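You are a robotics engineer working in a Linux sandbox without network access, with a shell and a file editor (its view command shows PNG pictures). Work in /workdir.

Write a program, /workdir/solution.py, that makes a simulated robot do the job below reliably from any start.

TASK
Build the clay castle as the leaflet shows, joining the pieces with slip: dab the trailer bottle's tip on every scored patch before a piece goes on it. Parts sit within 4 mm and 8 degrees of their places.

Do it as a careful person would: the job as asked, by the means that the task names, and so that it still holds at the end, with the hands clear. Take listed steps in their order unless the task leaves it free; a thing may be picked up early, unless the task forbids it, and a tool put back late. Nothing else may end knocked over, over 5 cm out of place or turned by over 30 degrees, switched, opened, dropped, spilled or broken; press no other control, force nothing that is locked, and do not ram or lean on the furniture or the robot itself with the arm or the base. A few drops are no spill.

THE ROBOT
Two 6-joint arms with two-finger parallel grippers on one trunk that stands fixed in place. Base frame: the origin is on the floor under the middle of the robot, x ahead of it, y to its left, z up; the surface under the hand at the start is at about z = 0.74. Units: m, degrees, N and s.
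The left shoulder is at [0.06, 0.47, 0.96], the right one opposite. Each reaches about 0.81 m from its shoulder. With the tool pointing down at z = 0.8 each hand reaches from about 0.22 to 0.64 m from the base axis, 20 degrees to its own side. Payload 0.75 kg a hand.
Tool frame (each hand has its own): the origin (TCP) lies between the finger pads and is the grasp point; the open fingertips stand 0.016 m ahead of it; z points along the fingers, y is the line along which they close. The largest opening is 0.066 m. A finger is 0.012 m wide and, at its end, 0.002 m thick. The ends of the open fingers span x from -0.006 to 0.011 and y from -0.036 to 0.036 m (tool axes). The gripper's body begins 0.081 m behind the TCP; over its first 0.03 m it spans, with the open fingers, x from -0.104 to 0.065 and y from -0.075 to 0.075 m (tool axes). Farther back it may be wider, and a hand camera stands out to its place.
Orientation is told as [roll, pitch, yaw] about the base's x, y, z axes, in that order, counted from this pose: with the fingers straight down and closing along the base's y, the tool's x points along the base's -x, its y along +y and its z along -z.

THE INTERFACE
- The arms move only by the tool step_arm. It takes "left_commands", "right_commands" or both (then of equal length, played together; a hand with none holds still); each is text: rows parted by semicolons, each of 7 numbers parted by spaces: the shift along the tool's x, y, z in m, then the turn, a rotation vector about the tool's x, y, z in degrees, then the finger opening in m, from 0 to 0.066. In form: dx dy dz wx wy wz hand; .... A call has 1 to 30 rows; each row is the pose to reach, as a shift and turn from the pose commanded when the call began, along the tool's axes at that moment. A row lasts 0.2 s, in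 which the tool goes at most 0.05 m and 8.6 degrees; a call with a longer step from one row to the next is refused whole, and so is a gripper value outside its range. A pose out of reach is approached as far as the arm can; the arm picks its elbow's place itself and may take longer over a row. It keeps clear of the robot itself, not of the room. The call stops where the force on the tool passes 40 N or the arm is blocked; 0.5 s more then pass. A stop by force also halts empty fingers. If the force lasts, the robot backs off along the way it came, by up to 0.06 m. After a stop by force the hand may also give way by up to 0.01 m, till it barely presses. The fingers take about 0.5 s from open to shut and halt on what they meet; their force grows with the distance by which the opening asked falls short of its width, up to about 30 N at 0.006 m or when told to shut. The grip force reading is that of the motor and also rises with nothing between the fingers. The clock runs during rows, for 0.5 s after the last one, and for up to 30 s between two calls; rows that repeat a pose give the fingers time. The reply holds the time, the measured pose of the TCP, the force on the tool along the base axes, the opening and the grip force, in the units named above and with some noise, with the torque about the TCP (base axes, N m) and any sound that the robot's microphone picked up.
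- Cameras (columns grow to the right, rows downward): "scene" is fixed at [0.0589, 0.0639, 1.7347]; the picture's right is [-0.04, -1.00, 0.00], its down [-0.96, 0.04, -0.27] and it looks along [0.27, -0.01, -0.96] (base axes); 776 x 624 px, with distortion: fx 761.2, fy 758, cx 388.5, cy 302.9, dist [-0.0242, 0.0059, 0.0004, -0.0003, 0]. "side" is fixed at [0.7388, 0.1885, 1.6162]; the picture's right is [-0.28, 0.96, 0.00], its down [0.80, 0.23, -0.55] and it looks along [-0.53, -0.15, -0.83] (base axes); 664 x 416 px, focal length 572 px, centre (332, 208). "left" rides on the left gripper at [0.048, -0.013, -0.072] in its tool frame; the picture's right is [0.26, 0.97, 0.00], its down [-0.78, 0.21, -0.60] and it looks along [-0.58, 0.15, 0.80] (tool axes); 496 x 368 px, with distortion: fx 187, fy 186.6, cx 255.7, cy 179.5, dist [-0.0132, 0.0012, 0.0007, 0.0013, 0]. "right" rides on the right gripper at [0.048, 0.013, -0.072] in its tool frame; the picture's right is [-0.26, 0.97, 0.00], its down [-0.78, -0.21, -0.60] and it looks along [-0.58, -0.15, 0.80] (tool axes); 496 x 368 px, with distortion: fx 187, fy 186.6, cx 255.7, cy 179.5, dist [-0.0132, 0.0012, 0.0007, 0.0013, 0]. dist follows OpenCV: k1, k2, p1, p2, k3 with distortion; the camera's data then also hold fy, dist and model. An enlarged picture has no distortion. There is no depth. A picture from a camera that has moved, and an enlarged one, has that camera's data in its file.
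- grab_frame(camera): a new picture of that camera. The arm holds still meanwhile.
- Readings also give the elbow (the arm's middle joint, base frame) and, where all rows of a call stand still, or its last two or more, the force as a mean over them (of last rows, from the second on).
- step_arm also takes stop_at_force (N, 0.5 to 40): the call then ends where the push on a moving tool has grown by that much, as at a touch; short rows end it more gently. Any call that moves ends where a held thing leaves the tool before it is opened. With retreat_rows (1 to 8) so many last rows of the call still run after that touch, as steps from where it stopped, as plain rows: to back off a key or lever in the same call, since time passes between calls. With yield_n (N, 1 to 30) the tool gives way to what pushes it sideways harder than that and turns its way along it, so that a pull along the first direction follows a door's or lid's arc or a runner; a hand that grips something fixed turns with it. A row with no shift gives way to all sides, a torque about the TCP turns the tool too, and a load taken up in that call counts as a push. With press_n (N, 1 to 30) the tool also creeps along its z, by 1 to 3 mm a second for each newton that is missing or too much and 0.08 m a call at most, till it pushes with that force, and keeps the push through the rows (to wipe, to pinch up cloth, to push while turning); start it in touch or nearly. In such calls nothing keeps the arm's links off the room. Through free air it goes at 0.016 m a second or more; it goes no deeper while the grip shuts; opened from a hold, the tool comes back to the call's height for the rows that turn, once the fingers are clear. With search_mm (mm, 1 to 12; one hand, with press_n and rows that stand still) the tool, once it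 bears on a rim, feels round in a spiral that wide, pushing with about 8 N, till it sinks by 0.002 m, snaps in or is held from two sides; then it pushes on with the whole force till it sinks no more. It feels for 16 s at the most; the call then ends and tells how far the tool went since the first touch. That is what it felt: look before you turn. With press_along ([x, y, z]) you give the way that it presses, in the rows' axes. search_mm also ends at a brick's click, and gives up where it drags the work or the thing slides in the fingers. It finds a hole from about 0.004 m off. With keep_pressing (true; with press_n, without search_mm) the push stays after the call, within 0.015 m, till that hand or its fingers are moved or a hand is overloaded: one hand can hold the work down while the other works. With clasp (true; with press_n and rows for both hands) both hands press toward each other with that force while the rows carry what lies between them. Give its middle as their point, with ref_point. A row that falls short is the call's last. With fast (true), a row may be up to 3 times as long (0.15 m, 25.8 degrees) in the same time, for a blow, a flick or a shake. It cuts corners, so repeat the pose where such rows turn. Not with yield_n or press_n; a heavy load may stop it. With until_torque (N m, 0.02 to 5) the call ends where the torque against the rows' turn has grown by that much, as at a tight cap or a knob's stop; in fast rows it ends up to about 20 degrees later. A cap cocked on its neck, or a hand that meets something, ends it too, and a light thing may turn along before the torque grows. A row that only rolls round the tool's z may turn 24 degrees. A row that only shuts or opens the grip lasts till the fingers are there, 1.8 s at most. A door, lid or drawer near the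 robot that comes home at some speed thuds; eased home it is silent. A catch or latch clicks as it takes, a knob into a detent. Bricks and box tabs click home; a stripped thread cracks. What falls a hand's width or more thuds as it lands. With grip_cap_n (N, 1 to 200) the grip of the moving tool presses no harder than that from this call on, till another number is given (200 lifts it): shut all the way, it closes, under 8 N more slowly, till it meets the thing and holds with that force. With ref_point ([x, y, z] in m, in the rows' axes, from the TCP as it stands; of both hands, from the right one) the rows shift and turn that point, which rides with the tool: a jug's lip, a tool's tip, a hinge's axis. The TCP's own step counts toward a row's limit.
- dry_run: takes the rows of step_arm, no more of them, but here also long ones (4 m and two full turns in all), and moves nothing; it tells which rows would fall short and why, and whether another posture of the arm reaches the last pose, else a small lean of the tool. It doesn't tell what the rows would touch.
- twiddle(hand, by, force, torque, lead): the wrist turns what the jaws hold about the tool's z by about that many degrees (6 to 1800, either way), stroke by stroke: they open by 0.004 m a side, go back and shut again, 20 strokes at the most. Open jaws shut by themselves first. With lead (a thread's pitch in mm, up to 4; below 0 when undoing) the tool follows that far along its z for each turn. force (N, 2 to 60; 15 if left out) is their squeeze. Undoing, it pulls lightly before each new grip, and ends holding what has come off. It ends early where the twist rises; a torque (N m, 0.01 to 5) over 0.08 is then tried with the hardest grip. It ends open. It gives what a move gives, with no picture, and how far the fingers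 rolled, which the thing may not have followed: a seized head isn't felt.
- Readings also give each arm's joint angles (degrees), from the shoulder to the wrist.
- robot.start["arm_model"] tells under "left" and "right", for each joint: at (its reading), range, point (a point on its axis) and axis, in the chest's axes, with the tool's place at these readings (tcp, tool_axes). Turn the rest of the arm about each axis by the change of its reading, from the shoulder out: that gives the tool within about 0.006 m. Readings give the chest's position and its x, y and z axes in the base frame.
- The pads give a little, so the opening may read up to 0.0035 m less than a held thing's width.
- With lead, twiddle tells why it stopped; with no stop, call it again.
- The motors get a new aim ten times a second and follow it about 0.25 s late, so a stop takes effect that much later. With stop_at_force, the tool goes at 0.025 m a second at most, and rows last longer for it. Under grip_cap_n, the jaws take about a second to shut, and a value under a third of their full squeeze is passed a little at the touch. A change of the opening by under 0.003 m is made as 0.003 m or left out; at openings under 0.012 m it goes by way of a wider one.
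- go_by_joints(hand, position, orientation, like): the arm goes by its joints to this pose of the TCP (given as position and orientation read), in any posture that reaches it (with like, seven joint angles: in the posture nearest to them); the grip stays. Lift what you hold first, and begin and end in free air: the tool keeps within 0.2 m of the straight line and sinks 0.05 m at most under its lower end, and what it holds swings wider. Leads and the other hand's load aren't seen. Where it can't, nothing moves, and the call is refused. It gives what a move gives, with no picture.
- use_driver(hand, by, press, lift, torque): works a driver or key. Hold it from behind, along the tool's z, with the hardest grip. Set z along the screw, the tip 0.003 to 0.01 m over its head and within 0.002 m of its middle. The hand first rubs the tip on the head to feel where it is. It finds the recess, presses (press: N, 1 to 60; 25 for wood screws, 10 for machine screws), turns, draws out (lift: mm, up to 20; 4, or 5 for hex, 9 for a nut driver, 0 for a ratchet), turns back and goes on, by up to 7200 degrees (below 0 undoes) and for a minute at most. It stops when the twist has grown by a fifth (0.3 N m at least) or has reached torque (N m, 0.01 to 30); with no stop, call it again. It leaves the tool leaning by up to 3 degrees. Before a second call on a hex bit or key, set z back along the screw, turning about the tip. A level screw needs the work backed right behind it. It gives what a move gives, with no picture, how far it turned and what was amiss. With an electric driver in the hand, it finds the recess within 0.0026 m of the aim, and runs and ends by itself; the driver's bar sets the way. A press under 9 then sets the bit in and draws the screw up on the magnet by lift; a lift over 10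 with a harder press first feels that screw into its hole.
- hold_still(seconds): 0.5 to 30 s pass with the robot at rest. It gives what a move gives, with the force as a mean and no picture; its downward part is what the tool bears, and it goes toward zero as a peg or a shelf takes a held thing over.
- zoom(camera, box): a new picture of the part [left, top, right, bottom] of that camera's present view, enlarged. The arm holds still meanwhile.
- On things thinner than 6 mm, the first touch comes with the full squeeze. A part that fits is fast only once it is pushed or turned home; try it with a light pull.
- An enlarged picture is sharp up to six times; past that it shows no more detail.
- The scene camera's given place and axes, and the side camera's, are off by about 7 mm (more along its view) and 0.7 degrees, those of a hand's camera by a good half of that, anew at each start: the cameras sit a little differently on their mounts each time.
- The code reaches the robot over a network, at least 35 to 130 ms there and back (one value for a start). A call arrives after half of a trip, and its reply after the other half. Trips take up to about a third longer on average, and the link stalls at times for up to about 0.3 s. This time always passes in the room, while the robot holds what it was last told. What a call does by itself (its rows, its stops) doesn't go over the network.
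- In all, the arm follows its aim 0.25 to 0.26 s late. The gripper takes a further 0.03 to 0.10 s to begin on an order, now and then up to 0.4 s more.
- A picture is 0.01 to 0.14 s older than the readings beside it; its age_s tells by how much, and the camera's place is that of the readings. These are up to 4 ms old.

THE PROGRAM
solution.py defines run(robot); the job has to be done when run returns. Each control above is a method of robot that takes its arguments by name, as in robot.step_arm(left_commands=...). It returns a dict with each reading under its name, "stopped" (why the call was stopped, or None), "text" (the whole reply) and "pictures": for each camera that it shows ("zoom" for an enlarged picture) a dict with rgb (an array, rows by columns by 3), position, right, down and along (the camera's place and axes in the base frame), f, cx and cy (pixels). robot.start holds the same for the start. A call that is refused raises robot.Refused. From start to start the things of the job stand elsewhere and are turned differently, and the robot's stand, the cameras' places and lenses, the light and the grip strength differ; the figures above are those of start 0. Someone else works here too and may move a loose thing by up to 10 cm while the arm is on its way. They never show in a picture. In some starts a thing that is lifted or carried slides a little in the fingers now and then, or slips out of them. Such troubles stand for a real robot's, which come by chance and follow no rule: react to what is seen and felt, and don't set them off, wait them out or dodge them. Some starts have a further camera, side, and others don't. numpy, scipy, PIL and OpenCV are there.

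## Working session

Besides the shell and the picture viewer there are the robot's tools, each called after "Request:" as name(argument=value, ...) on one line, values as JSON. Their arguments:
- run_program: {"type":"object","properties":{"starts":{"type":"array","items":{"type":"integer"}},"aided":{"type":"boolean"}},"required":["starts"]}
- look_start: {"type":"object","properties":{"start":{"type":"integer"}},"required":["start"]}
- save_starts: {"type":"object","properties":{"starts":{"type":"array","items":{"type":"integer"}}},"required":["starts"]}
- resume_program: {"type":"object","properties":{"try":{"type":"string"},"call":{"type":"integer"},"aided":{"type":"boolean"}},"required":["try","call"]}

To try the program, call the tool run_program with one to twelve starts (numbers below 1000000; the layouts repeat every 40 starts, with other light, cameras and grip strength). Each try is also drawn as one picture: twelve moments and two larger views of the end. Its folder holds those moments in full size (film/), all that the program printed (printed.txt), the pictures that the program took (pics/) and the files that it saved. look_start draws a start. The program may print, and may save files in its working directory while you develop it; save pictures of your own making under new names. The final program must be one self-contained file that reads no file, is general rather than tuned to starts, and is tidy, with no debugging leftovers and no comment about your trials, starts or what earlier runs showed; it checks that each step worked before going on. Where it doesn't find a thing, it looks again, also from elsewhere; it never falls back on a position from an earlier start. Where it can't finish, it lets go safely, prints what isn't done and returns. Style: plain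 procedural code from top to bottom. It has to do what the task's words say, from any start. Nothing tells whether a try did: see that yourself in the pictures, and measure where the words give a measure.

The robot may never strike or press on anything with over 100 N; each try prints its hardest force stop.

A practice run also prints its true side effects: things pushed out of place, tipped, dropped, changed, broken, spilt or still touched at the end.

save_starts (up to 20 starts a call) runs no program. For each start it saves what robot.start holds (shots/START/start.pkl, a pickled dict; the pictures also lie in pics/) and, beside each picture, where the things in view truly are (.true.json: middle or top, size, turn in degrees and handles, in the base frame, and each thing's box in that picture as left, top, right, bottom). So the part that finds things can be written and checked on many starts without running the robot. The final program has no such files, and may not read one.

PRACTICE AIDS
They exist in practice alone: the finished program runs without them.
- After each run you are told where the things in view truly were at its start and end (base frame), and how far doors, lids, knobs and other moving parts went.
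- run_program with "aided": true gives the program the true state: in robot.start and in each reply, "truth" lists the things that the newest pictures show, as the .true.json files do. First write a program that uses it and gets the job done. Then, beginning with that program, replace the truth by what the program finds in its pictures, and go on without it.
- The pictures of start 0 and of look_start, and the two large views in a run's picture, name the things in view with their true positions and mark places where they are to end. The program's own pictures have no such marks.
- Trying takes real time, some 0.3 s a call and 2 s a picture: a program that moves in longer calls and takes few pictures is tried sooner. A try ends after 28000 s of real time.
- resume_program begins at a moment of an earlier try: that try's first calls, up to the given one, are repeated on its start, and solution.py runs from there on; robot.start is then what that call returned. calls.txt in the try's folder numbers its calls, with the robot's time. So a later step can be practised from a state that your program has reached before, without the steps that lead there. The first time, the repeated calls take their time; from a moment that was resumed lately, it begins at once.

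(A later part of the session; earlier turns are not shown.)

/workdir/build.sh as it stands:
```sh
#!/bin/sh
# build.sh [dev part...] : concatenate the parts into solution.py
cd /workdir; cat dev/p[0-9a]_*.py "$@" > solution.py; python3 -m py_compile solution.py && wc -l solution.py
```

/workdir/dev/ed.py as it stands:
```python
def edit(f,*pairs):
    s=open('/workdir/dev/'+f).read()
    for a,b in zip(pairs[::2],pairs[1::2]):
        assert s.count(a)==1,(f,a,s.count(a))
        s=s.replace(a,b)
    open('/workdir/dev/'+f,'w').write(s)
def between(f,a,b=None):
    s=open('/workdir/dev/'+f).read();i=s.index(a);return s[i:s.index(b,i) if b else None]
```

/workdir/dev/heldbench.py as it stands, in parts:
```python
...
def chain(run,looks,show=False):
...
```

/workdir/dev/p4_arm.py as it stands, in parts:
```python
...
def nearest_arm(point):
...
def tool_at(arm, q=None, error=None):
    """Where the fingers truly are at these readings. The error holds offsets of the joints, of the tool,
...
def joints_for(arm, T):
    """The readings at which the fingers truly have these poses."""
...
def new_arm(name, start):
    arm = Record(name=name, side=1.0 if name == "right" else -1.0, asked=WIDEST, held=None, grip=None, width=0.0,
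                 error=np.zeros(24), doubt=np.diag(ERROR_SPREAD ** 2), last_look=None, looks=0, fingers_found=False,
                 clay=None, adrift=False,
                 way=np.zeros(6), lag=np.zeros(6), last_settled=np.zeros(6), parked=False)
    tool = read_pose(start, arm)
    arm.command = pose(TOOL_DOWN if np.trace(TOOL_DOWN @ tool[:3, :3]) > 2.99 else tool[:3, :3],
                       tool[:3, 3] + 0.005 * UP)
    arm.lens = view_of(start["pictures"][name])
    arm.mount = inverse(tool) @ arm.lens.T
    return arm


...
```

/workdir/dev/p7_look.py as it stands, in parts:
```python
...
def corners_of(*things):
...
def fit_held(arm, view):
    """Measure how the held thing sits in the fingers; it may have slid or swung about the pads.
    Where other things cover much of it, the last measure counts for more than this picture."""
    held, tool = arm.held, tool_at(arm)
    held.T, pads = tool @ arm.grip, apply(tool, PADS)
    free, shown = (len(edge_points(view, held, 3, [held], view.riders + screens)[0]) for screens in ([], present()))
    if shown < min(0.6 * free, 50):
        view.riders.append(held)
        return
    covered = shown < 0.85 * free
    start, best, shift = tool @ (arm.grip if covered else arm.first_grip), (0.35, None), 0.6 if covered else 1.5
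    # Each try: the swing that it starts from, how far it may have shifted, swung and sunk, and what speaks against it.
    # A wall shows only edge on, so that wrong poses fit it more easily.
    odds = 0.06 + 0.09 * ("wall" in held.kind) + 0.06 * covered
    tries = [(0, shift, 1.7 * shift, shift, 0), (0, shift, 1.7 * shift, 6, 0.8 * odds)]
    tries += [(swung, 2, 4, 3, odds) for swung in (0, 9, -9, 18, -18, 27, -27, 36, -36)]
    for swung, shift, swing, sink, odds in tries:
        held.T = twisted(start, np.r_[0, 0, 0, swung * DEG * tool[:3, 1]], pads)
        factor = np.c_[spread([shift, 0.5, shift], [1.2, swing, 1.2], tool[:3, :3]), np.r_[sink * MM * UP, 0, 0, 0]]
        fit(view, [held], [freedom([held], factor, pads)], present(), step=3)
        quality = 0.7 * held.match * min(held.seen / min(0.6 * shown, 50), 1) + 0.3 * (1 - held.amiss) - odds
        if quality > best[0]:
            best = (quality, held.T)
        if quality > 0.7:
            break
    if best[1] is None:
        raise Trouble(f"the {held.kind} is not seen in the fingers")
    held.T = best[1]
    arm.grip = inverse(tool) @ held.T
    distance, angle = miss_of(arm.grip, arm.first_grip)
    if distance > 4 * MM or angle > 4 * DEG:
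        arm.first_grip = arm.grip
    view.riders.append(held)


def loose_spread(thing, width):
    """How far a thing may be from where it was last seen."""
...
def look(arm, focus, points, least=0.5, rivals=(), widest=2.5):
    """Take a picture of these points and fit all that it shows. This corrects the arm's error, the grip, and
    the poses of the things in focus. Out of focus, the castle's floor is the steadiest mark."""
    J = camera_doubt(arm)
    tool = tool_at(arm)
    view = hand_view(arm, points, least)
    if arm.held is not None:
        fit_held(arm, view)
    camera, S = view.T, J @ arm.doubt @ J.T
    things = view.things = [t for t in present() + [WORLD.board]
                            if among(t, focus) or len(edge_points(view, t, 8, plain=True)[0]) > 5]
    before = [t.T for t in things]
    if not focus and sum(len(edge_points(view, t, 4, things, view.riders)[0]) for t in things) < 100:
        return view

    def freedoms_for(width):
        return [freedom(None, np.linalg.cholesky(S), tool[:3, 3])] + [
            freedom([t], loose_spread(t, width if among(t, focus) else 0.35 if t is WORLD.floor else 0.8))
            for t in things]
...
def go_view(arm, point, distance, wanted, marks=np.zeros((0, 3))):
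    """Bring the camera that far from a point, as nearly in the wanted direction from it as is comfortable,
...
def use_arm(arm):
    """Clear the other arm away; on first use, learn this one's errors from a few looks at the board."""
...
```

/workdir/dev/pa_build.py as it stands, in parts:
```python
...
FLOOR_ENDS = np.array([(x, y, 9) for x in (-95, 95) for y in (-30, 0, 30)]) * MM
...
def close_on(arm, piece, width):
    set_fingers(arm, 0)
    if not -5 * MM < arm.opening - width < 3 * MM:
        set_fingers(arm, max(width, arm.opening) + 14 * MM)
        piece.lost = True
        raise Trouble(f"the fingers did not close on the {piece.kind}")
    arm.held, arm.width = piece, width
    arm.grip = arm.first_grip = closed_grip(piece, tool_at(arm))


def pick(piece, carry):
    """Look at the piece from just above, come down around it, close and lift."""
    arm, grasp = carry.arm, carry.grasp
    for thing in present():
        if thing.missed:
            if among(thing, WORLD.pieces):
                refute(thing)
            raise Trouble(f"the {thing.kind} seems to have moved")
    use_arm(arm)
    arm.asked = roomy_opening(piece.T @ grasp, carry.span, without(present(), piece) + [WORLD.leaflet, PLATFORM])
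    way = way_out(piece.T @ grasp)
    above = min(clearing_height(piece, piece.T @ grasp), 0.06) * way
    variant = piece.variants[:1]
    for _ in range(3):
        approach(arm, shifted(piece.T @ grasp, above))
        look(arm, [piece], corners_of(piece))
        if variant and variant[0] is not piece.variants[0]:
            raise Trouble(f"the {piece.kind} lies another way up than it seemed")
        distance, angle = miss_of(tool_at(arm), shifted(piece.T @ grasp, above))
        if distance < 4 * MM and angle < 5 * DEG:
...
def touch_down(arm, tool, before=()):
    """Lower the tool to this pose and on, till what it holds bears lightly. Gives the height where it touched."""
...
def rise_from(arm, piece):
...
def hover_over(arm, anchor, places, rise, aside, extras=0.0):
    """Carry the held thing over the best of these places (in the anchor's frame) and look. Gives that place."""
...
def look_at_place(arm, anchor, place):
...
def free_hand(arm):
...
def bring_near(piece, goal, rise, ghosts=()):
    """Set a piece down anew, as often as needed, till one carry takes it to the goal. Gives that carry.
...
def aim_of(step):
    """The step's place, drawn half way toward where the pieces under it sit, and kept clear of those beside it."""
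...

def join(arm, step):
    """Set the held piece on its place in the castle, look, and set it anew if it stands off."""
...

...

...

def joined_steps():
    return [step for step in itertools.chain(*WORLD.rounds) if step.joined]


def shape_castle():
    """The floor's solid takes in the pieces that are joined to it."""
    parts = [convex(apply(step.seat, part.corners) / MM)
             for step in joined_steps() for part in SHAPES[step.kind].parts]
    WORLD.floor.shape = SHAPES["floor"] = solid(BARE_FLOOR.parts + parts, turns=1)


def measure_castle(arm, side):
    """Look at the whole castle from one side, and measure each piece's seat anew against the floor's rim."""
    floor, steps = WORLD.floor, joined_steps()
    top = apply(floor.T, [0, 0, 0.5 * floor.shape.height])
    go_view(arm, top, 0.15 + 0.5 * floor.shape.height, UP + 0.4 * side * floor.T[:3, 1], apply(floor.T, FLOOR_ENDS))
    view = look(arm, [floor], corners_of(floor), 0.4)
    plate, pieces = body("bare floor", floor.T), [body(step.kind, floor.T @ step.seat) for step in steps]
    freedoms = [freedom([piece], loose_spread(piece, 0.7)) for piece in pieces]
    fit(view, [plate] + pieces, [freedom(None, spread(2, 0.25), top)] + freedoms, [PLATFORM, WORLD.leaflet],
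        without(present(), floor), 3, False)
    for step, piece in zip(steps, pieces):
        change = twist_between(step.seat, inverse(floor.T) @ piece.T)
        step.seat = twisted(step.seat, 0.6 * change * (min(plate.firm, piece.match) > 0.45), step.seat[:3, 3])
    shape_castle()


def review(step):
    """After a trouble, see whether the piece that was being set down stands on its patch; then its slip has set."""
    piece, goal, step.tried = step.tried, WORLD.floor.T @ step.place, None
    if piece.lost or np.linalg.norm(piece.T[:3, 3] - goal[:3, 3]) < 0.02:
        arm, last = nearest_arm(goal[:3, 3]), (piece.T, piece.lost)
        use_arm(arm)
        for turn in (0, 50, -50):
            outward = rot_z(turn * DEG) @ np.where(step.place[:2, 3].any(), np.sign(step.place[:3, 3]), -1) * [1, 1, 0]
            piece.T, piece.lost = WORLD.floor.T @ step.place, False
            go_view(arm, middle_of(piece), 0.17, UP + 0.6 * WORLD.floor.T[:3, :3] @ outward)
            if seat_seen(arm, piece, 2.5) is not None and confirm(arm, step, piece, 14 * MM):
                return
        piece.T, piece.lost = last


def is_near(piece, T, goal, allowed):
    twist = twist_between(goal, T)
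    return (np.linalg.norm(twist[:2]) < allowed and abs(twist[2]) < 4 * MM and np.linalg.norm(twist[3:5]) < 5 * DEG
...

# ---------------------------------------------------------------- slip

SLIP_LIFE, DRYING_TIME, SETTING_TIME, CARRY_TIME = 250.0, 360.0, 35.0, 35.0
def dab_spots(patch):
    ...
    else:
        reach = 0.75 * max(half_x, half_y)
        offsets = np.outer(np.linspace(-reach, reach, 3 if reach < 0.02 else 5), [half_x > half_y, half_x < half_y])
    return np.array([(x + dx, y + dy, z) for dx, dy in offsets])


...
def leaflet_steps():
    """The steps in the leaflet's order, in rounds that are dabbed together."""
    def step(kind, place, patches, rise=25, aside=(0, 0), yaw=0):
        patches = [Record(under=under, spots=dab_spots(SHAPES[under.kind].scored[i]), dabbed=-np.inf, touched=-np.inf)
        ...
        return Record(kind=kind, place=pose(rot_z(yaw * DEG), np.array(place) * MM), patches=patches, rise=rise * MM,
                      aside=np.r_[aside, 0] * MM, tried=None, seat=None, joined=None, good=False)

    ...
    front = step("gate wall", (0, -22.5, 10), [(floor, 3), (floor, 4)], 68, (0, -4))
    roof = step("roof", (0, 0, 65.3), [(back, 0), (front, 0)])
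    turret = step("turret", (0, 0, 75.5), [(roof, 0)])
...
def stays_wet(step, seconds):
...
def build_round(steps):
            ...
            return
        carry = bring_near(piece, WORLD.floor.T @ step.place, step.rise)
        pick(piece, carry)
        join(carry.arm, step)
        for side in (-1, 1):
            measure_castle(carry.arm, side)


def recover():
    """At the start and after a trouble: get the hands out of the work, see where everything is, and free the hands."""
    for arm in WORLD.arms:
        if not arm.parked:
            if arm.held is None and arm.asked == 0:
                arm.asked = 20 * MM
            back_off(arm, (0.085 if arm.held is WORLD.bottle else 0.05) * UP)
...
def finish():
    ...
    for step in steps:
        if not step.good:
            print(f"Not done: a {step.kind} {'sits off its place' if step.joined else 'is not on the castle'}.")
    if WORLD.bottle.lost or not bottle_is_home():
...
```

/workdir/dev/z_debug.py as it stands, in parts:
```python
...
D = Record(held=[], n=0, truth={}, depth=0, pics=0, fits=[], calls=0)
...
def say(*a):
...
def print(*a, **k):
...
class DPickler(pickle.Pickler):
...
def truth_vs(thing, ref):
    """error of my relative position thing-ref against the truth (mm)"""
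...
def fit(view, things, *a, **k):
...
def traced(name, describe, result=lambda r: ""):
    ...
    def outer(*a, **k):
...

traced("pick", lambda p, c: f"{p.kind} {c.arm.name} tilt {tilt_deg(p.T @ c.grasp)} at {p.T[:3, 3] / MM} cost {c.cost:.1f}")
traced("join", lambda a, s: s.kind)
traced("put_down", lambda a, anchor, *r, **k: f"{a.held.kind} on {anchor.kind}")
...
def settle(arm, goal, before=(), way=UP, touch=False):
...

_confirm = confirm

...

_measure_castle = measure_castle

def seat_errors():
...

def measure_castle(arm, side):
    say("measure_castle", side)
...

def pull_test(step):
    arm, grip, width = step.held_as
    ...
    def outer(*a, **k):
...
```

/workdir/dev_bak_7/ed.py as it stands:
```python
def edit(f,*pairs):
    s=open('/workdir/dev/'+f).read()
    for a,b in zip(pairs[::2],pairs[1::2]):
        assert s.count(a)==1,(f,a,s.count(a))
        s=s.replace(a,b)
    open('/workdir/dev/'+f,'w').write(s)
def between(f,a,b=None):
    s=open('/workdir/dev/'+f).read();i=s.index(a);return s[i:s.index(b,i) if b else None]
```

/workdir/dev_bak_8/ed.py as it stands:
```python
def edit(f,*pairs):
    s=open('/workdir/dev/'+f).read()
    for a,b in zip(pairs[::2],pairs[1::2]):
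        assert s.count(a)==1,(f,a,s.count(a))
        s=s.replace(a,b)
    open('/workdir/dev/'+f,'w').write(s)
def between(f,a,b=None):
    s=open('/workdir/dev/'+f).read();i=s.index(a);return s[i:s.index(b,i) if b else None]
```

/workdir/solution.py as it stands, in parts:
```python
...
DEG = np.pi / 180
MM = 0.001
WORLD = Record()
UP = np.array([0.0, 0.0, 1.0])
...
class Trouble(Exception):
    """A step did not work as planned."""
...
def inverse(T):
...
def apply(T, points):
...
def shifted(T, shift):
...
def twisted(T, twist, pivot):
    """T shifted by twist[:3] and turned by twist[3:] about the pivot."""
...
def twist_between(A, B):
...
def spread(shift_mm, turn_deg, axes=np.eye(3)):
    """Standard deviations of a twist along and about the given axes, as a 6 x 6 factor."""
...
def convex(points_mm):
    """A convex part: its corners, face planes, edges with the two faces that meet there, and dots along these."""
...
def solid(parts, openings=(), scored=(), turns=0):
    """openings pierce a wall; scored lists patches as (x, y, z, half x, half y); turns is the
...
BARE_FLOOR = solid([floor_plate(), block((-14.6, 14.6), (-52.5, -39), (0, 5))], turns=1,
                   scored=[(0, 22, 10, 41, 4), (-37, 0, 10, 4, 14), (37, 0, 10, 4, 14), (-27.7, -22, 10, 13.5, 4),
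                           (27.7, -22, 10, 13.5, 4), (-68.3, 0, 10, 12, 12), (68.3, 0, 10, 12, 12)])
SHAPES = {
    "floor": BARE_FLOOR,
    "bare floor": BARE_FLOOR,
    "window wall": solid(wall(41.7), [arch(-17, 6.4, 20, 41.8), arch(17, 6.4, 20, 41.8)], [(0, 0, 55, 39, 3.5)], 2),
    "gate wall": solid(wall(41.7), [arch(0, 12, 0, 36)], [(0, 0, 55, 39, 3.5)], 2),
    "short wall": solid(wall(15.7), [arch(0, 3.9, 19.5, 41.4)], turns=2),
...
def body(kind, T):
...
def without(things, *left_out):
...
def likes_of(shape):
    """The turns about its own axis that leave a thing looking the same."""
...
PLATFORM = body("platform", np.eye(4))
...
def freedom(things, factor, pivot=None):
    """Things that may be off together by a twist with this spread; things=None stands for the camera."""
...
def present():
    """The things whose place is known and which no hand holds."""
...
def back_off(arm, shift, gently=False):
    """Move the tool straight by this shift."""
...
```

```bash
cd /workdir; sed -n '/^def grasps_of/,$p' dev/p9_route.py
```

```text
def grasps_of(kind):
    """Tool poses in the thing's frame, with the fingertips inside its outline; their widths and costs."""
    shape, found = SHAPES[kind], []
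    low, high = shape.parts[0].corners.min(0), shape.parts[0].corners.max(0)
    for (axis, x, z, past, cost), sign, angle in itertools.product(PINCHES[kind], (1, -1), range(0, 360, 10)):
        closing = sign * np.eye(3)[axis]
        along = rot_about(closing * angle * DEG) @ np.eye(3)[(axis + 1) % 3]
        across = np.cross(closing, along)
        spot = np.where(closing, (low + high) / 2, np.array([x, 0, z]) * MM)
        room = np.where(along > 0, high - spot, spot - low) - 1.6 * MM - 5 * MM * np.abs(across)
        advance = min([past * MM] + [r / abs(a) for r, a in zip(room, along) if abs(a) > 0.1])
        T = pose(np.c_[across, closing, along], spot + (advance - 16 * MM) * along - PADS[0] * across)
        if (sign > 0 or axis == 2) and advance > -2.5 * MM and gap([body("palm", T)], [body(kind, np.eye(4))]) > 0:
            found.append((T, (high - low)[axis], cost + max(across[2], 0) + (7 * MM - advance) / (15 * MM)))
    return Record(**dict(zip(("T", "width", "cost"), map(np.array, zip(*found)))))


def way_out(tool):
    """The most upward direction that keeps the open fingers on both sides of a thing."""
    way = UP - tool[2, 1] * tool[:3, 1]
    return way / np.linalg.norm(way)


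def corridor(tool, opening, others, rise):
    return min(gap(hand_solids(shifted(tool, h * way_out(tool)), opening), others, 14 * MM)
               for h in np.linspace(0, rise, int(rise / 0.02) + 2))


def crowding(tool, width, others, rise, slack=0.0):
    """A cost that grows as the open hand, on its way down, comes near other things or the ground."""
    opening = min(width + 12 * MM, WIDEST)
    near = corridor(tool, opening, others, rise)
    low = gap(hand_solids(tool, opening), [TABLE, WORLD.board], 1 * MM)
    if near < -2 * MM - slack or low < -2.5 * MM - slack:
        return np.inf
    return 3 * (1 - near / (14 * MM)) ** 2 + 4 * max(1.5 - near / MM, 0) + (1 - low / MM) / 2


def roomy_opening(tool, width, others):
    """The opening that leaves most room on both sides of each finger."""
    def room(opening):
        low = gap(hand_solids(tool, opening), [TABLE, WORLD.board], 1 * MM)
        return min(corridor(tool, opening, others, 0.02), (opening - width) / 2) + 2 * low

    return max((min(width + extra * MM, WIDEST) for extra in (7, 10, 13, 18, 24)), key=room)


def hand_costs(arm, tools, rise, slack=0.0):
    """The discomfort of many tool poses and of those above them; infinite where the palm would meet the board."""
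    cost = np.full(tools.shape[:-2], np.inf)
    chosen = (tools[..., 2, 2] < slack - 0.45) & (np.abs(tools[..., 2, 1]) < 0.65 + slack)
    some = tools[chosen]
    clear = (some[:, 2, :3] @ SHAPES["palm"].corners.T).min(1) + some[:, 2, 3] - BOARD_Z
    low = discomfort(arm, some, slack) + 6 * some[:, 2, 1] ** 2
    low += np.where(clear < -3 * MM - 0.1 * slack, np.inf, np.maximum(1 - clear / (15 * MM), 0))
    some[:, 2, 3] += np.broadcast_to(rise, cost.shape)[chosen] + 12 * MM
    cost[chosen] = np.maximum(low, discomfort(arm, some, slack))
    return cost


def cheapest(cost, extra):
    """The index of the least cost and that cost; the part extra(index) is worked out only for the likely ones."""
    checked = np.zeros(len(cost), bool)
    while cost.min(initial=np.inf) < np.inf and not checked[cost.argmin()]:
        i = cost.argmin()
        cost[i], checked[i] = cost[i] + extra(i), True
    return (cost.argmin(), cost.min()) if len(cost) else (0, np.inf)


def free_places(piece, others, lying):
    """Poses in which a piece could rest on free parts of the board, with a cost for each."""
    board, shape, cell, corner = WORLD.board, piece.shape, 2 * MM, np.array([-0.4, -0.2])
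    taken = np.zeros((200, 400), np.uint8)
    for thing in others:
        for part in thing.shape.parts:
            outline = ((apply(inverse(board.T) @ thing.T, part.corners)[:, :2] - corner) / cell).astype(np.int32)
            cv2.fillConvexPoly(taken, cv2.convexHull(outline), 1)
            cv2.polylines(taken, [cv2.convexHull(outline)], True, 1, 1 + 12 * among(thing, [WORLD.floor, WORLD.stand]))
    room = cv2.distanceTransform(1 - taken, cv2.DIST_L2, 5) * cell
    spots = np.array(list(itertools.product(np.arange(-0.3, 0.301, 0.01), np.arange(-0.1, 0.101, 0.01))))
    zones = np.floor(spots[:, 0] / 0.0751) * 2 + (spots[:, 1] > 0)
    poses, costs = [], []
    faces = lying_faces(piece.kind) + [rot_x(40 * DEG)] * (piece.kind in SELF_RIGHTING)
    for R in [np.eye(3)] + (faces if lying else []):
        upright = R[2, 2] > 0.9
        for yaw in np.arange(0, 360 / (shape.turns or 360), 15) if upright else np.arange(0, 360, 30):
            turn = rot_z(yaw * DEG) @ R
            dots = (shape.parts[0].dots - shape.middle) @ turn.T
            foot = spots[:, None] + dots[:, :2]
            column, row = ((foot - corner) / cell).astype(int).transpose(2, 0, 1)
            inland = (board.shape.corners.max(0)[:2] - np.abs(foot)).min((1, 2))
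            spare = np.minimum(room[row, column].min(1), 4 * (inland - 4 * MM))
            for zone in np.unique(zones):
                i = np.argmax(np.where(zones == zone, spare, -1))
                if spare[i] > 12 * MM:
                    middle = np.r_[spots[i], BOARD_Z - TABLE_Z - ((shape.corners - shape.middle) @ turn[2]).min()]
                    poses.append(board.T @ pose(turn, middle - turn @ shape.middle))
                    costs.append(2 * max(1 - spare[i] / 0.05, 0) + 0.7 * (not upright))
    return np.array(poses).reshape(-1, 4, 4), np.array(costs)


def cheapest_chain(least):
    """least[state, arm, grasp] is the cost of holding so in state 0 (start), 1 (goal) or on the board.
    Gives the total and the carries as (from, to, arm, grasp)."""
    to_go, from_place = [least[1]], []
    for _ in range(3 if len(least) > 2 else 0):
        from_place.append((least[2:] + to_go[-1]).min((1, 2)) + CARRY_COST)
        to_go.append((least[2:] + from_place[-1][:, None, None]).min(0))
    totals = [(least[0] + cost).min() for cost in to_go]
    state, carries = 0, []
    for remaining in range(int(np.argmin(totals)), -1, -1):
        arm, grasp = np.unravel_index(np.argmin(least[state] + to_go[remaining]), least.shape[1:])
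        target = 2 + np.argmin(least[2:, arm, grasp] + from_place[remaining - 1]) if remaining else 1
        carries.append((state, target, arm, grasp))
        state = target
    return min(totals), carries


def askew(tools, angle):
    """Tool poses turned about the upright line through their pads: the closing fingers then turn the thing."""
    turned = pose(rot_z(angle)) @ tools
    turned[..., :3, 3] = tools[..., :3, 3] + (tools[..., :3, :3] - turned[..., :3, :3]) @ PADS
    return turned


def chain_through(piece, goals, goal_costs, places, place_costs, rise, others):
    """The first carry of the cheapest chain from where the piece is, by way of these places, to one of the goals."""
    grasps, likes = grasps_of(piece.kind), likes_of(piece.shape)
    skews = np.array([0] if piece.flat and not piece.shape.turns else [0, -14, 14, -27, 27]) * DEG
    poses = np.concatenate([[piece.T] * len(skews), goals, places])
    tools = (poses[:, None] @ likes)[:, :, None] @ grasps.T
    tools[:len(skews)] = [askew(tools[0], skew) for skew in skews]
    states = np.r_[[0] * len(skews), [1] * len(goals), 2 + np.arange(len(places))]
    extras = np.r_[np.abs(skews) / (6 * DEG), goal_costs, np.asarray(place_costs) / 2]
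    spans = np.r_[0.032 * np.abs(np.sin(skews)), [-LETTING_GO] * len(goals), np.zeros(len(places))]
    tools = tools.reshape(-1, len(grasps.T), 4, 4)
    states, extras, spans = (np.repeat(a, len(likes)) for a in (states.astype(int), extras, spans))
    rises, first = np.where(states == 1, rise, 0.04), np.searchsorted(states, np.arange(states[-1] + 2))
    cost = np.stack([hand_costs(arm, tools, rises[:, None]) + grasps.cost / 2 + extras[:, None]
                     for arm in WORLD.arms], 1)
    least, checked = np.minimum.reduceat(cost, first[:-1]), set()

    def best_in(state, arm, grasp):
        return first[state] + cost[first[state]:first[state + 1], arm, grasp].argmin()

    for _ in range(1500):
        total, carries = cheapest_chain(least)
        if total == np.inf:
            break
        holds = {(best_in(state, arm, grasp), grasp) for *ends, arm, grasp in carries for state in ends} - checked
        if not holds:
            _, end, arm, grasp = carries[0]
            start = best_in(0, arm, grasp)
            return Record(arm=WORLD.arms[arm], grasp=inverse(piece.T) @ tools[start, grasp], width=grasps.width[grasp],
                          span=grasps.width[grasp] + spans[start], cost=total, last=end == 1,
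                          place=poses[best_in(end, arm, grasp) // len(likes)])
        for i, grasp in holds:
            cost[i, :, grasp] += crowding(tools[i, grasp], grasps.width[grasp] + spans[i], others, rises[i])
            least[states[i], :, grasp] = cost[first[states[i]]:first[states[i] + 1], :, grasp].min(0)
        checked |= holds
    return None


def route(piece, goals, goal_costs, rise, near):
    """The first carry of the cheapest way to one of the goals, past the near things: straight there, or by new
    grasps on the board. None if there is no way."""
    others = near + [WORLD.leaflet, PLATFORM]
    carry = chain_through(piece, goals, goal_costs, np.zeros((0, 4, 4)), [], rise, others)
    if piece is not WORLD.bottle and (carry is None or carry.cost > CARRY_COST + 1.5):
        places, costs = free_places(piece, near, tilt_of(piece.T) > 40 * DEG)
        carry = chain_through(piece, goals, goal_costs, places, costs, rise, others) or carry
    return carry


def best_place(arm, poses, rise, extras=0.0):
    """The index of the pose that the held thing can best be set down in; less strict than the planning was."""
    others = present() + [WORLD.leaflet, PLATFORM]
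    tools = poses @ inverse(arm.grip)
    cost = hand_costs(arm, tools, rise, 2.5 * DEG) + extras
    cost += 0.15 * np.nan_to_num(np.abs(joints_for(arm, tools) - arm.q).max(1))
    best, total = cheapest(cost, lambda i: crowding(tools[i], arm.width - LETTING_GO, others, rise, 1.5 * MM))
    if total == np.inf:
        raise Trouble(f"the {arm.held.kind} cannot be set down there as it is held")
    return best
```

```bash
cd /workdir/dev; cat > /tmp/e.py <<'EOF'
from ed import *
f='pa_build.py'
edit(f, between(f,'def join(arm, step):','def joined_steps():'), '''def set_on_castle(arm, step):
    """Lower the held piece on its place in the castle, again if the arm brings it down askew, and let go."""
    piece, floor = arm.held, WORLD.floor
    place = hover_over(arm, floor, aim_of(step) @ likes_of(piece.shape), step.rise, step.aside)

    def tool_for(shift):
        return shifted(floor.T @ place @ inverse(arm.grip), shift)

    beside = joints_for(arm, tool_for(20 * MM * UP + floor.T[:3, :3] @ step.aside))
    if settle(arm, joints_for(arm, tool_for(6 * MM * UP)), [(beside, 1 + int(step.rise / 0.012))]) > 10 * MM:
        raise Trouble(f"the {piece.kind} met something on its way down")
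    look_at_place(arm, floor, place)
    lead = np.zeros(3)
    for allowed in np.array([1.1, 1.2, 1.4, 1.8, 2.4, 3.2]) * MM + step.slack:
        if not stays_wet(step, 0):
            raise Trouble(f"the slip for the {piece.kind} has dried")
        step.tried = piece
        height = touch_down(arm, tool_for(lead))
        if height > 12 * MM:
            raise Trouble(f"the {piece.kind} met something on its way down")
        if abs(height) > 3.5 * MM:  # The touch tells better than the pictures how low it hangs.
            arm.grip = arm.first_grip = inverse(tool_at(arm)) @ shifted(tool_at(arm) @ arm.grip, -height * UP)
            arm.jolted = True
            look_at_place(arm, floor, place)
        elif is_near(piece.kind, tool_at(arm) @ arm.grip, floor.T @ place, allowed):
            release(arm, floor.T @ place)
            return rise_from(arm, piece)
        else:
            miss = (tool_at(arm) @ arm.grip - floor.T @ place)[:3, 3] * [1, 1, 0]
            lead = np.clip(lead - 0.6 * miss, -allowed - 0.3 * MM, allowed + 0.3 * MM)
    raise Trouble(f"the {piece.kind} does not settle on its place")


def join(piece, carry, step):
    """Carry a piece to its place and look at it from above. One that stands off is set anew before its slip sets."""
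    arm = carry.arm
    pick(piece, carry)
    for allowed in np.array([2.2, 2.6, 3.0, 3.4, np.inf]) * MM + step.slack:
        set_on_castle(arm, step)
        side = 1 if apply(inverse(WORLD.floor.T) @ tool_at(arm), arm.mount[:3, 3])[1] > 0 else -1
        seat = find_seat(arm, piece, [side, -side])
        if seat is None:
            raise Trouble(f"the {piece.kind} is not seen on the castle")
        if is_seated(step, seat, allowed) or allowed == np.inf or not stays_wet(step, CARRY_TIME):
            take_in(step, piece, seat)
            return measure_castle(arm, -side)
        pick(piece, carry, True)


def is_near(kind, T, goal, allowed):
    twist = twist_between(goal, T)
    return (np.linalg.norm(twist[:2]) < allowed and abs(twist[2]) < 4 * MM and np.linalg.norm(twist[3:5]) < 5 * DEG
            and abs(twist[5]) * (SHAPES[kind].turns > 0) < 1.5 * DEG + allowed * 1.2 * DEG / MM)


def is_seated(step, seat, allowed):
    return any(is_near(step.kind, seat, place, allowed) for place in step.place @ likes_of(SHAPES[step.kind]))


''')
edit(f, between(f,'def shape_castle():','# ---------------------------------------------------------------- slip'), '''def shape_castle():
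    """The floor's solid takes in the pieces that are joined to it."""
    parts = [convex(apply(step.seat, part.corners) / MM)
             for step in joined_steps() for part in SHAPES[step.kind].parts]
    WORLD.floor.shape = SHAPES["floor"] = solid(BARE_FLOOR.parts + parts, turns=1)


def take_in(step, piece, seat):
    """From now on the piece is part of the castle."""
    step.seat, step.joined = seat, WORLD.time
    WORLD.things, WORLD.pieces = without(WORLD.things, piece), without(WORLD.pieces, piece)
    shape_castle()


def measure_castle(arm, side, loose=(), widest=2.5):
    """Look at the castle from above one side, and measure the seats of its pieces, and the poses of loose ones
    that stand on it, against the floor's rim."""
    floor, steps, loose = WORLD.floor, joined_steps(), list(loose)
    corners = corners_of(floor, *loose)
    height = corners[:, 2].max() - floor.T[2, 3]
    middle = apply(floor.T, [0, 0, 0.5 * height])
    marks = np.vstack([apply(floor.T, FLOOR_ENDS)] + [apply(t.T, [0, 0, t.shape.height]) for t in 2 * loose])
    go_view(arm, middle, 0.15 + 0.5 * height, UP + 0.4 * side * floor.T[:3, 1], marks)
    view = look(arm, loose + [floor], corners, 0.4, widest=widest)
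    plate, pieces = body("bare floor", floor.T), [body(step.kind, floor.T @ step.seat) for step in steps]
    freedoms = [freedom([piece], loose_spread(piece, 0.7)) for piece in pieces + loose]
    before = [piece.T for piece in pieces + loose]
    fit(view, [plate] + pieces + loose, [freedom(None, spread(2, 0.25), middle)] + freedoms,
        [PLATFORM, WORLD.leaflet], without(present(), floor, *loose), 3, False)
    for piece, T in zip(pieces + loose, before):
        piece.T = twisted(T, 0.6 * twist_between(T, piece.T) * (min(plate.firm, piece.match) > 0.45), T[:3, 3])
    for step, piece in zip(steps, pieces):
        step.seat = inverse(floor.T) @ piece.T
    shape_castle()


def find_seat(arm, piece, sides, widest=2.5):
    """How a loose piece stands on the castle, seen from the first of these sides that tells; else None."""
    for side in sides:
        try:
            measure_castle(arm, side, [piece], widest)
            return inverse(WORLD.floor.T) @ piece.T
        except Trouble:
            continue
    return None


def review(step):
    """After a trouble, see whether the piece that was being set down stands on its patch; then its slip has set."""
    piece, goal, step.tried = step.tried, WORLD.floor.T @ step.place, None
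    arm, last = nearest_arm(goal[:3, 3]), vars(piece).copy()
    use_arm(arm)
    piece.T, piece.lost, piece.flat, piece.sure, piece.known = goal, False, True, True, True
    seat = find_seat(arm, piece, [-1, 1], 3.5)
    if seat is not None and is_seated(step, seat, 14 * MM):
        take_in(step, piece, seat)
    else:
        vars(piece).update(last)


''')
edit(f, '''def pick(piece, carry):
    """Look at the piece from just above, come down around it, close and lift."""''','''def pick(piece, carry, measured=False):
    """Look at the piece from just above, come down around it, close and lift."""''',
'look(arm, [piece], corners_of(piece))\n        if variant','look(arm, [] if measured else [piece], corners_of(piece))\n        if variant',
'    arm.held, arm.width = piece, width\n','    arm.held, arm.width, arm.jolted = piece, width, not piece.flat\n',
'''        carry = bring_near(piece, WORLD.floor.T @ step.place, step.rise)
        pick(piece, carry)
        join(carry.arm, step)
        for side in (-1, 1):
            measure_castle(carry.arm, side)
''','''        join(piece, bring_near(piece, WORLD.floor.T @ step.place, step.rise), step)
''',
'def step(kind, place, patches, rise=25, aside=(0, 0), yaw=0):','def step(kind, place, patches, rise=25, aside=(0, 0), yaw=0, slack=0):',
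'aside=np.r_[aside, 0] * MM, tried=None, seat=None, joined=None, good=False)','aside=np.r_[aside, 0] * MM, slack=slack * MM, tried=None, seat=None, joined=None)',
'[(back, 0), (front, 0)])','[(back, 0), (front, 0)], slack=0.9)  # Lifting it off drags the castle.',
'        if not step.good:\n','        if not (step.joined and is_seated(step, step.seat, 4.2 * MM)):\n',
'''        offsets = np.outer(np.linspace(-reach, reach, 3 if reach < 0.02 else 5), [half_x > half_y, half_x < half_y])''',
'''        count = 5 if reach > 0.02 > z else 3
        offsets = np.outer(np.linspace(-reach, reach, count), [half_x > half_y, half_x < half_y])''',
'''    for arm in WORLD.arms:
        if not arm.parked:
''','''    for arm in WORLD.arms:
        arm.jolted = True
        if not arm.parked:
''',
'''        if arm.held is not None:
            free_hand(arm)
    for thing in (WORLD.floor''','''        if arm.held is not None:
            for step in itertools.chain(*WORLD.rounds):
                step.tried = None if step.tried is arm.held else step.tried
            free_hand(arm)
    for thing in (WORLD.floor''')
edit('p4_arm.py','clay=None, adrift=False,\n                 way=','clay=None, adrift=False, jolted=False,\n                 way=')
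f='p7_look.py'
edit(f,'''    if shown < min(0.6 * free, 50):''','''    if shown < min(0.6 * free, 120):''',
'''    tries += [(swung, 2, 4, 3, odds) for swung in (0, 9, -9, 18, -18, 27, -27, 36, -36)]
    for swung, shift, swing, sink, odds in tries:''','''    tries += [(swung, 2, 4, 3, odds + 0.1 * (not arm.jolted)) for swung in (0, 9, -9, 18, -18, 27, -27, 36, -36)]
    for count, (swung, shift, swing, sink, odds) in enumerate(tries):''',
'''        if quality > 0.7:
            break
    if best[1] is None:''','''        if best[0] > (0.45 if count and not arm.jolted else 0.7):
            break
    if best[1] is None:''',
'''    held.T = best[1]
''','''    held.T, arm.jolted = best[1], held is WORLD.bottle
''',
'''"""Measure how the held thing sits in the fingers; it may have slid or swung about the pads.''','''"""Measure how the held thing sits in the fingers; it may have slid down or, after a jolt, swung about the pads.''')
f='z_debug.py'
edit(f,'traced("pick", lambda p, c:','traced("pick", lambda p, c, again=False:','cost {c.cost:.1f}")','cost {c.cost:.1f} {again * \'AGAIN\'}")',
'traced("join", lambda a, s: s.kind)','traced("set_on_castle", lambda a, s: s.kind)',
between(f,'_confirm = confirm','_measure_castle ='),'''_take_in = take_in


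def take_in(step, piece, seat):
    step.held_as = D.last_release
    say("take_in", step.kind, "age", [round(WORLD.time - p.dabbed) for p in step.patches])
    return _take_in(step, piece, seat)


''',
between(f,'def measure_castle(arm, side):','def pull_test'),'''def measure_castle(arm, side, loose=(), widest=2.5):
    say("measure_castle", side)
    _measure_castle(arm, side, loose, widest)
    if loose:
        step = [s for r in WORLD.rounds for s in r if s.joined is None][0]
        say("   SEAT", step.kind, "off", ((inverse(WORLD.floor.T) @ loose[0].T)[:2, 3] - step.place[:2, 3]) / MM, truth_vs(loose[0], WORLD.floor))
    else:
        say("   seats true-mine", seat_errors())


''')
EOF
python /tmp/e.py; cat > x9.py <<'EOF'


_is_seated, _pick = is_seated, pick


def is_seated(step, seat, allowed):
    if allowed < 3.15 * MM and not hasattr(step, "tested"):
        step.tested = True
        return False
    return _is_seated(step, seat, allowed)


def floor_now(arm):
    for cam in (arm.name, "scene"):
        f = [t for t in WORLD.robot.grab_frame(camera=cam)["truth"] if t["name"] == "castle floor"]
        if f:
            return np.array(f[0]["centre"]) * 1000
    return np.full(3, np.nan)


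_release2 = release


def release(arm, place):
    D.released = WORLD.time
    _release2(arm, place)


def pick(piece, carry, measured=False):
    if not measured:
        return _pick(piece, carry)
    a = np.array([t for t in D.truth if t["name"] == "castle floor"][0]["centre"]) * 1000
    _pick(piece, carry, True)
    b = floor_now(carry.arm)
    print("AGAIN", piece.kind, "after %.0f s" % (WORLD.time - D.released), "floor", np.round(b - a).astype(int))
    if b[2] - a[2] > 3:
        back_off(carry.arm, -0.02 * UP)
        raise Stop


PULL = True
EOF
cd ..; ./build.sh dev/z_debug.py dev/x9.py; python -m pyflakes solution.py 2>/dev/null | head; grep -n "def is_near" solution.py
```

```text
2800 solution.py
2159:def is_near(piece, T, goal, allowed):
Traceback (most recent call last):
  File "/tmp/e.py", line 1, in <module>
    from ed import *
ModuleNotFoundError: No module named 'ed'
```

```bash
cd /workdir/dev; PYTHONPATH=. python /tmp/e.py; cd ..; ./build.sh dev/z_debug.py dev/x9.py; grep -n "def is_near\|confirm\|seat_seen" solution.py
```

```text
2815 solution.py
2101:def is_near(kind, T, goal, allowed):
```

```bash
cd /workdir; python - <<'EOF'
import sys; sys.path.insert(0,'dev')
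from ed import *
edit('x9.py','''        back_off(carry.arm, -0.02 * UP)
        raise Stop
''','''        settle(carry.arm, joints_for(carry.arm, T @ carry.grasp), touch=True)
        release(carry.arm, T)
        rise_from(carry.arm, piece)
        raise Trouble("stuck")
''','    _pick(piece, carry, True)\n','    T = piece.T\n    _pick(piece, carry, True)\n')
EOF
./build.sh dev/z_debug.py dev/x9.py
```

```text
2818 solution.py
```

Request:
run_program(starts=[4010,4020,4003], aided=true)

```text
start 4010: the program ran to its end; ended at 1847 s after 943 calls; force stops 0; side effects: none; picture: runs/051_start4010/film.png
truly, at the start (base frame, m): castle floor middle [0.523, -0.095, 0.753], turned -90.0 degrees; gate wall middle [0.478, 0.095, 0.776], turned -90.0 degrees; window wall middle [0.55, 0.08, 0.776], turned -90.0 degrees; short wall middle [0.522, 0.198, 0.776], turned 144.0 degrees; round tower middle [0.355, -0.045, 0.783], turned -95.0 degrees; cone roof middle [0.41, -0.184, 0.769], turned -13.0 degrees; short wall middle [0.45, 0.214, 0.776], turned -6.0 degrees; round tower middle [0.366, 0.061, 0.783], turned 162.0 degrees; cone roof middle [0.405, -0.405, 0.769], turned -70.0 degrees; battlement roof middle [0.509, -0.26, 0.758], turned 79.0 degrees; square turret middle [0.393, 0.151, 0.762], turned -45.0 degrees; pyramid spire middle [0.362, -0.117, 0.765], turned -58.0 degrees; clay pieces board middle [0.47, -0.095, 0.744], turned -90.0 degrees; slip trailer bottle middle [0.5, -0.38, 0.829], turned -90.0 degrees; wire scoring tool middle [0.623, 0.159, 0.746], turned -86.0 degrees; trailer stand middle [0.5, -0.38, 0.786], turned -90.0 degrees
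truly, at the end (base frame, m): castle floor middle [0.509, -0.11, 0.753], turned -90.0 degrees; gate wall middle [0.485, -0.115, 0.786], turned -86.0 degrees; window wall middle [0.539, -0.11, 0.786], turned -90.0 degrees; short wall middle [0.514, -0.074, 0.786], turned -1.0 degrees; round tower middle [0.516, -0.042, 0.793], turned -170.0 degrees; cone roof middle [0.515, -0.043, 0.849], turned 84.0 degrees; short wall middle [0.516, -0.147, 0.786], turned 180.0 degrees; round tower middle [0.516, -0.178, 0.794], turned -153.0 degrees; cone roof middle [0.516, -0.179, 0.849], turned -8.0 degrees; battlement roof middle [0.514, -0.112, 0.823], turned -90.0 degrees; square turret middle [0.516, -0.111, 0.838], turned 1.0 degrees; pyramid spire middle [0.514, -0.11, 0.869], turned -90.0 degrees; slip trailer bottle middle [0.496, -0.384, 0.829], turned -96.0 degrees; trailer stand middle [0.497, -0.382, 0.786], turned -90.0 degrees; black engobe brush middle [0.618, 0.6, 0.746], turned -88.0 degrees
AGAIN window wall after 17 s floor [-1  0  0]
AGAIN short wall after 15 s floor [-1  0  0]
AGAIN short wall after 13 s floor [0 0 0]
AGAIN gate wall after 18 s floor [1 0 0]
785 s: the right hand lost its hold
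848 s: the right arm cannot reach there
AGAIN roof after 14 s floor [-4 -4 17]
972 s: stuck
PULL roof tool 4 floor 4 piece 4
AGAIN turret after 14 s floor [-1  0  0]
PULL turret tool 1 floor 1 piece 1
AGAIN spire after 17 s floor [0 0 0]
AGAIN tower after 19 s floor [1 0 0]
PULL spire tool 2 floor 2 piece 2
PULL tower tool 2 floor 2 piece 2
PULL tower tool 3 floor 3 piece 3
AGAIN cone after 17 s floor [0 0 0]
1726 s: the cone is not where the right hand expected it
AGAIN cone after 17 s floor [-1  0  0]
PULL cone tool 3 floor 3 piece 3
Not done: a gate wall sits off its place.

start 4020: the program ran to its end; ended at 1471 s after 815 calls; force stops 0; side effects: none; picture: runs/051_start4020/film.png
truly, at the start (base frame, m): castle floor middle [0.445, -0.156, 0.753], turned 92.0 degrees; gate wall middle [0.423, 0.07, 0.776], turned -90.0 degrees; window wall middle [0.495, 0.055, 0.776], turned -90.0 degrees; short wall middle [0.322, 0.112, 0.776], turned 14.0 degrees; round tower middle [0.573, 0.205, 0.768], turned 102.0 degrees; cone roof middle [0.33, -0.251, 0.769], turned -20.0 degrees; short wall middle [0.304, 0.15, 0.776], turned -122.0 degrees; round tower middle [0.373, 0.197, 0.783], turned 121.0 degrees; cone roof middle [0.309, -0.413, 0.769], turned -99.0 degrees; battlement roof middle [0.461, -0.319, 0.758], turned -12.0 degrees; square turret middle [0.348, 0.03, 0.762], turned 155.0 degrees; pyramid spire middle [0.304, -0.168, 0.765], turned -18.0 degrees; slip trailer bottle middle [0.445, -0.405, 0.829], turned -90.0 degrees; trailer stand middle [0.445, -0.405, 0.786], turned -90.0 degrees; clay pieces board middle [0.415, -0.12, 0.744], turned -90.0 degrees; castle leaflet middle [0.672, -0.14, 0.873], turned -90.0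 degrees
truly, at the end (base frame, m): castle floor middle [0.417, -0.175, 0.753], turned 93.0 degrees; gate wall middle [0.434, -0.173, 0.786], turned -86.0 degrees; window wall middle [0.389, -0.176, 0.786], turned -87.0 degrees; short wall middle [0.415, -0.213, 0.786], turned -176.0 degrees; round tower middle [0.406, -0.109, 0.793], turned -27.0 degrees; cone roof middle [0.414, -0.243, 0.849], turned -92.0 degrees; short wall middle [0.409, -0.139, 0.786], turned -177.0 degrees; round tower middle [0.415, -0.244, 0.793], turned 145.0 degrees; cone roof middle [0.406, -0.109, 0.849], turned -66.0 degrees; battlement roof middle [0.411, -0.174, 0.823], turned 93.0 degrees; square turret middle [0.412, -0.174, 0.838], turned 93.0 degrees; pyramid spire middle [0.411, -0.175, 0.869], turned -87.0 degrees; slip trailer bottle middle [0.445, -0.404, 0.829], turned -91.0 degrees; trailer stand middle [0.445, -0.405, 0.786], turned -90.0 degrees; black engobe brush middle [0.568, 0.6, 0.746], turned -88.0 degrees; slip brush middle [0.568, 0.37, 0.746], turned -93.0 degrees
AGAIN window wall after 16 s floor [0 0 0]
AGAIN short wall after 14 s floor [-1 -1 24]
360 s: stuck
PULL short wall tool 7 floor 7 piece 7
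PULL gate wall tool 9 floor 9 piece 9
AGAIN roof after 18 s floor [-6 -4 19]
613 s: stuck
PULL roof tool 7 floor 7 piece 7
AGAIN turret after 14 s floor [0 0 0]
PULL turret tool 4 floor 5 piece 4
AGAIN spire after 15 s floor [-2 -2  0]
AGAIN tower after 16 s floor [0 0 0]
AGAIN tower after 18 s floor [-2  3  0]
PULL spire tool 2 floor 3 piece 3
PULL tower tool 8 floor 5 piece 8
PULL tower tool 1 floor 1 piece 2
AGAIN cone after 15 s floor [0 0 0]
AGAIN cone after 17 s floor [-1  0  0]
PULL cone tool 7 floor 5 piece 8
PULL cone tool 6 floor 4 piece 6

start 4003: the program ran to its end; ended at 1433 s after 811 calls; force stops 0; side effects: none; picture: runs/051_start4003/film.png
truly, at the start (base frame, m): castle floor middle [0.476, -0.177, 0.753], turned -90.0 degrees; gate wall middle [0.432, 0.013, 0.776], turned -90.0 degrees; window wall middle [0.504, -0.002, 0.776], turned -90.0 degrees; short wall middle [0.446, 0.134, 0.776], turned 51.0 degrees; round tower middle [0.32, -0.008, 0.783], turned -97.0 degrees; cone roof middle [0.311, -0.145, 0.769], turned -2.0 degrees; short wall middle [0.38, -0.18, 0.776], turned 119.0 degrees; round tower middle [0.342, 0.087, 0.783], turned 176.0 degrees; cone roof middle [0.33, -0.47, 0.769], turned 34.0 degrees; battlement roof middle [0.338, -0.293, 0.758], turned 90.0 degrees; square turret middle [0.53, -0.31, 0.762], turned -64.0 degrees; pyramid spire middle [0.433, -0.38, 0.765], turned 15.0 degrees; slip trailer bottle middle [0.451, -0.462, 0.829], turned -90.0 degrees; trailer stand middle [0.451, -0.462, 0.786], turned -90.0 degrees; clay pieces board middle [0.422, -0.177, 0.744], turned -90.0 degrees; castle leaflet middle [0.672, -0.19, 0.873], turned -90.0 degrees
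truly, at the end (base frame, m): castle floor middle [0.429, -0.199, 0.753], turned -93.0 degrees; gate wall middle [0.413, -0.198, 0.786], turned -93.0 degrees; window wall middle [0.459, -0.201, 0.786], turned -93.0 degrees; short wall middle [0.433, -0.235, 0.786], turned -4.0 degrees; round tower middle [0.438, -0.131, 0.793], turned 127.0 degrees; cone roof middle [0.438, -0.131, 0.849], turned -50.0 degrees; short wall middle [0.438, -0.162, 0.786], turned 176.0 degrees; round tower middle [0.433, -0.268, 0.793], turned -158.0 degrees; cone roof middle [0.432, -0.267, 0.849], turned 31.0 degrees; battlement roof middle [0.435, -0.199, 0.823], turned 87.0 degrees; square turret middle [0.435, -0.2, 0.838], turned -93.0 degrees; pyramid spire middle [0.435, -0.201, 0.87], turned -3.0 degrees; slip trailer bottle middle [0.448, -0.462, 0.829], turned -91.0 degrees; trailer stand middle [0.449, -0.462, 0.786], turned -90.0 degrees; black engobe brush middle [0.568, 0.55, 0.746], turned -88.0 degrees
290 s: the right hand lost its hold
AGAIN short wall after 13 s floor [-1  0  0]
PULL short wall tool 6 floor 6 piece 5
PULL short wall tool 6 floor 5 piece 6
PULL gate wall tool 7 floor 6 piece 6
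AGAIN roof after 13 s floor [-4 -3 19]
613 s: stuck
PULL roof tool 5 floor 5 piece 5
AGAIN turret after 14 s floor [0 0 0]
PULL turret tool 4 floor 4 piece 4
AGAIN spire after 15 s floor [ 0 -1  0]
AGAIN spire after 15 s floor [0 0 0]
AGAIN spire after 17 s floor [-4 -1 18]
1020 s: stuck
AGAIN tower after 14 s floor [0 0 0]
PULL tower tool 6 floor 4 piece 6
PULL tower tool 7 floor 4 piece 7
AGAIN cone after 14 s floor [0 0 0]
AGAIN cone after 15 s floor [0 0 0]
PULL cone tool 6 floor 4 piece 5
PULL cone tool 7 floor 4 piece 6
```

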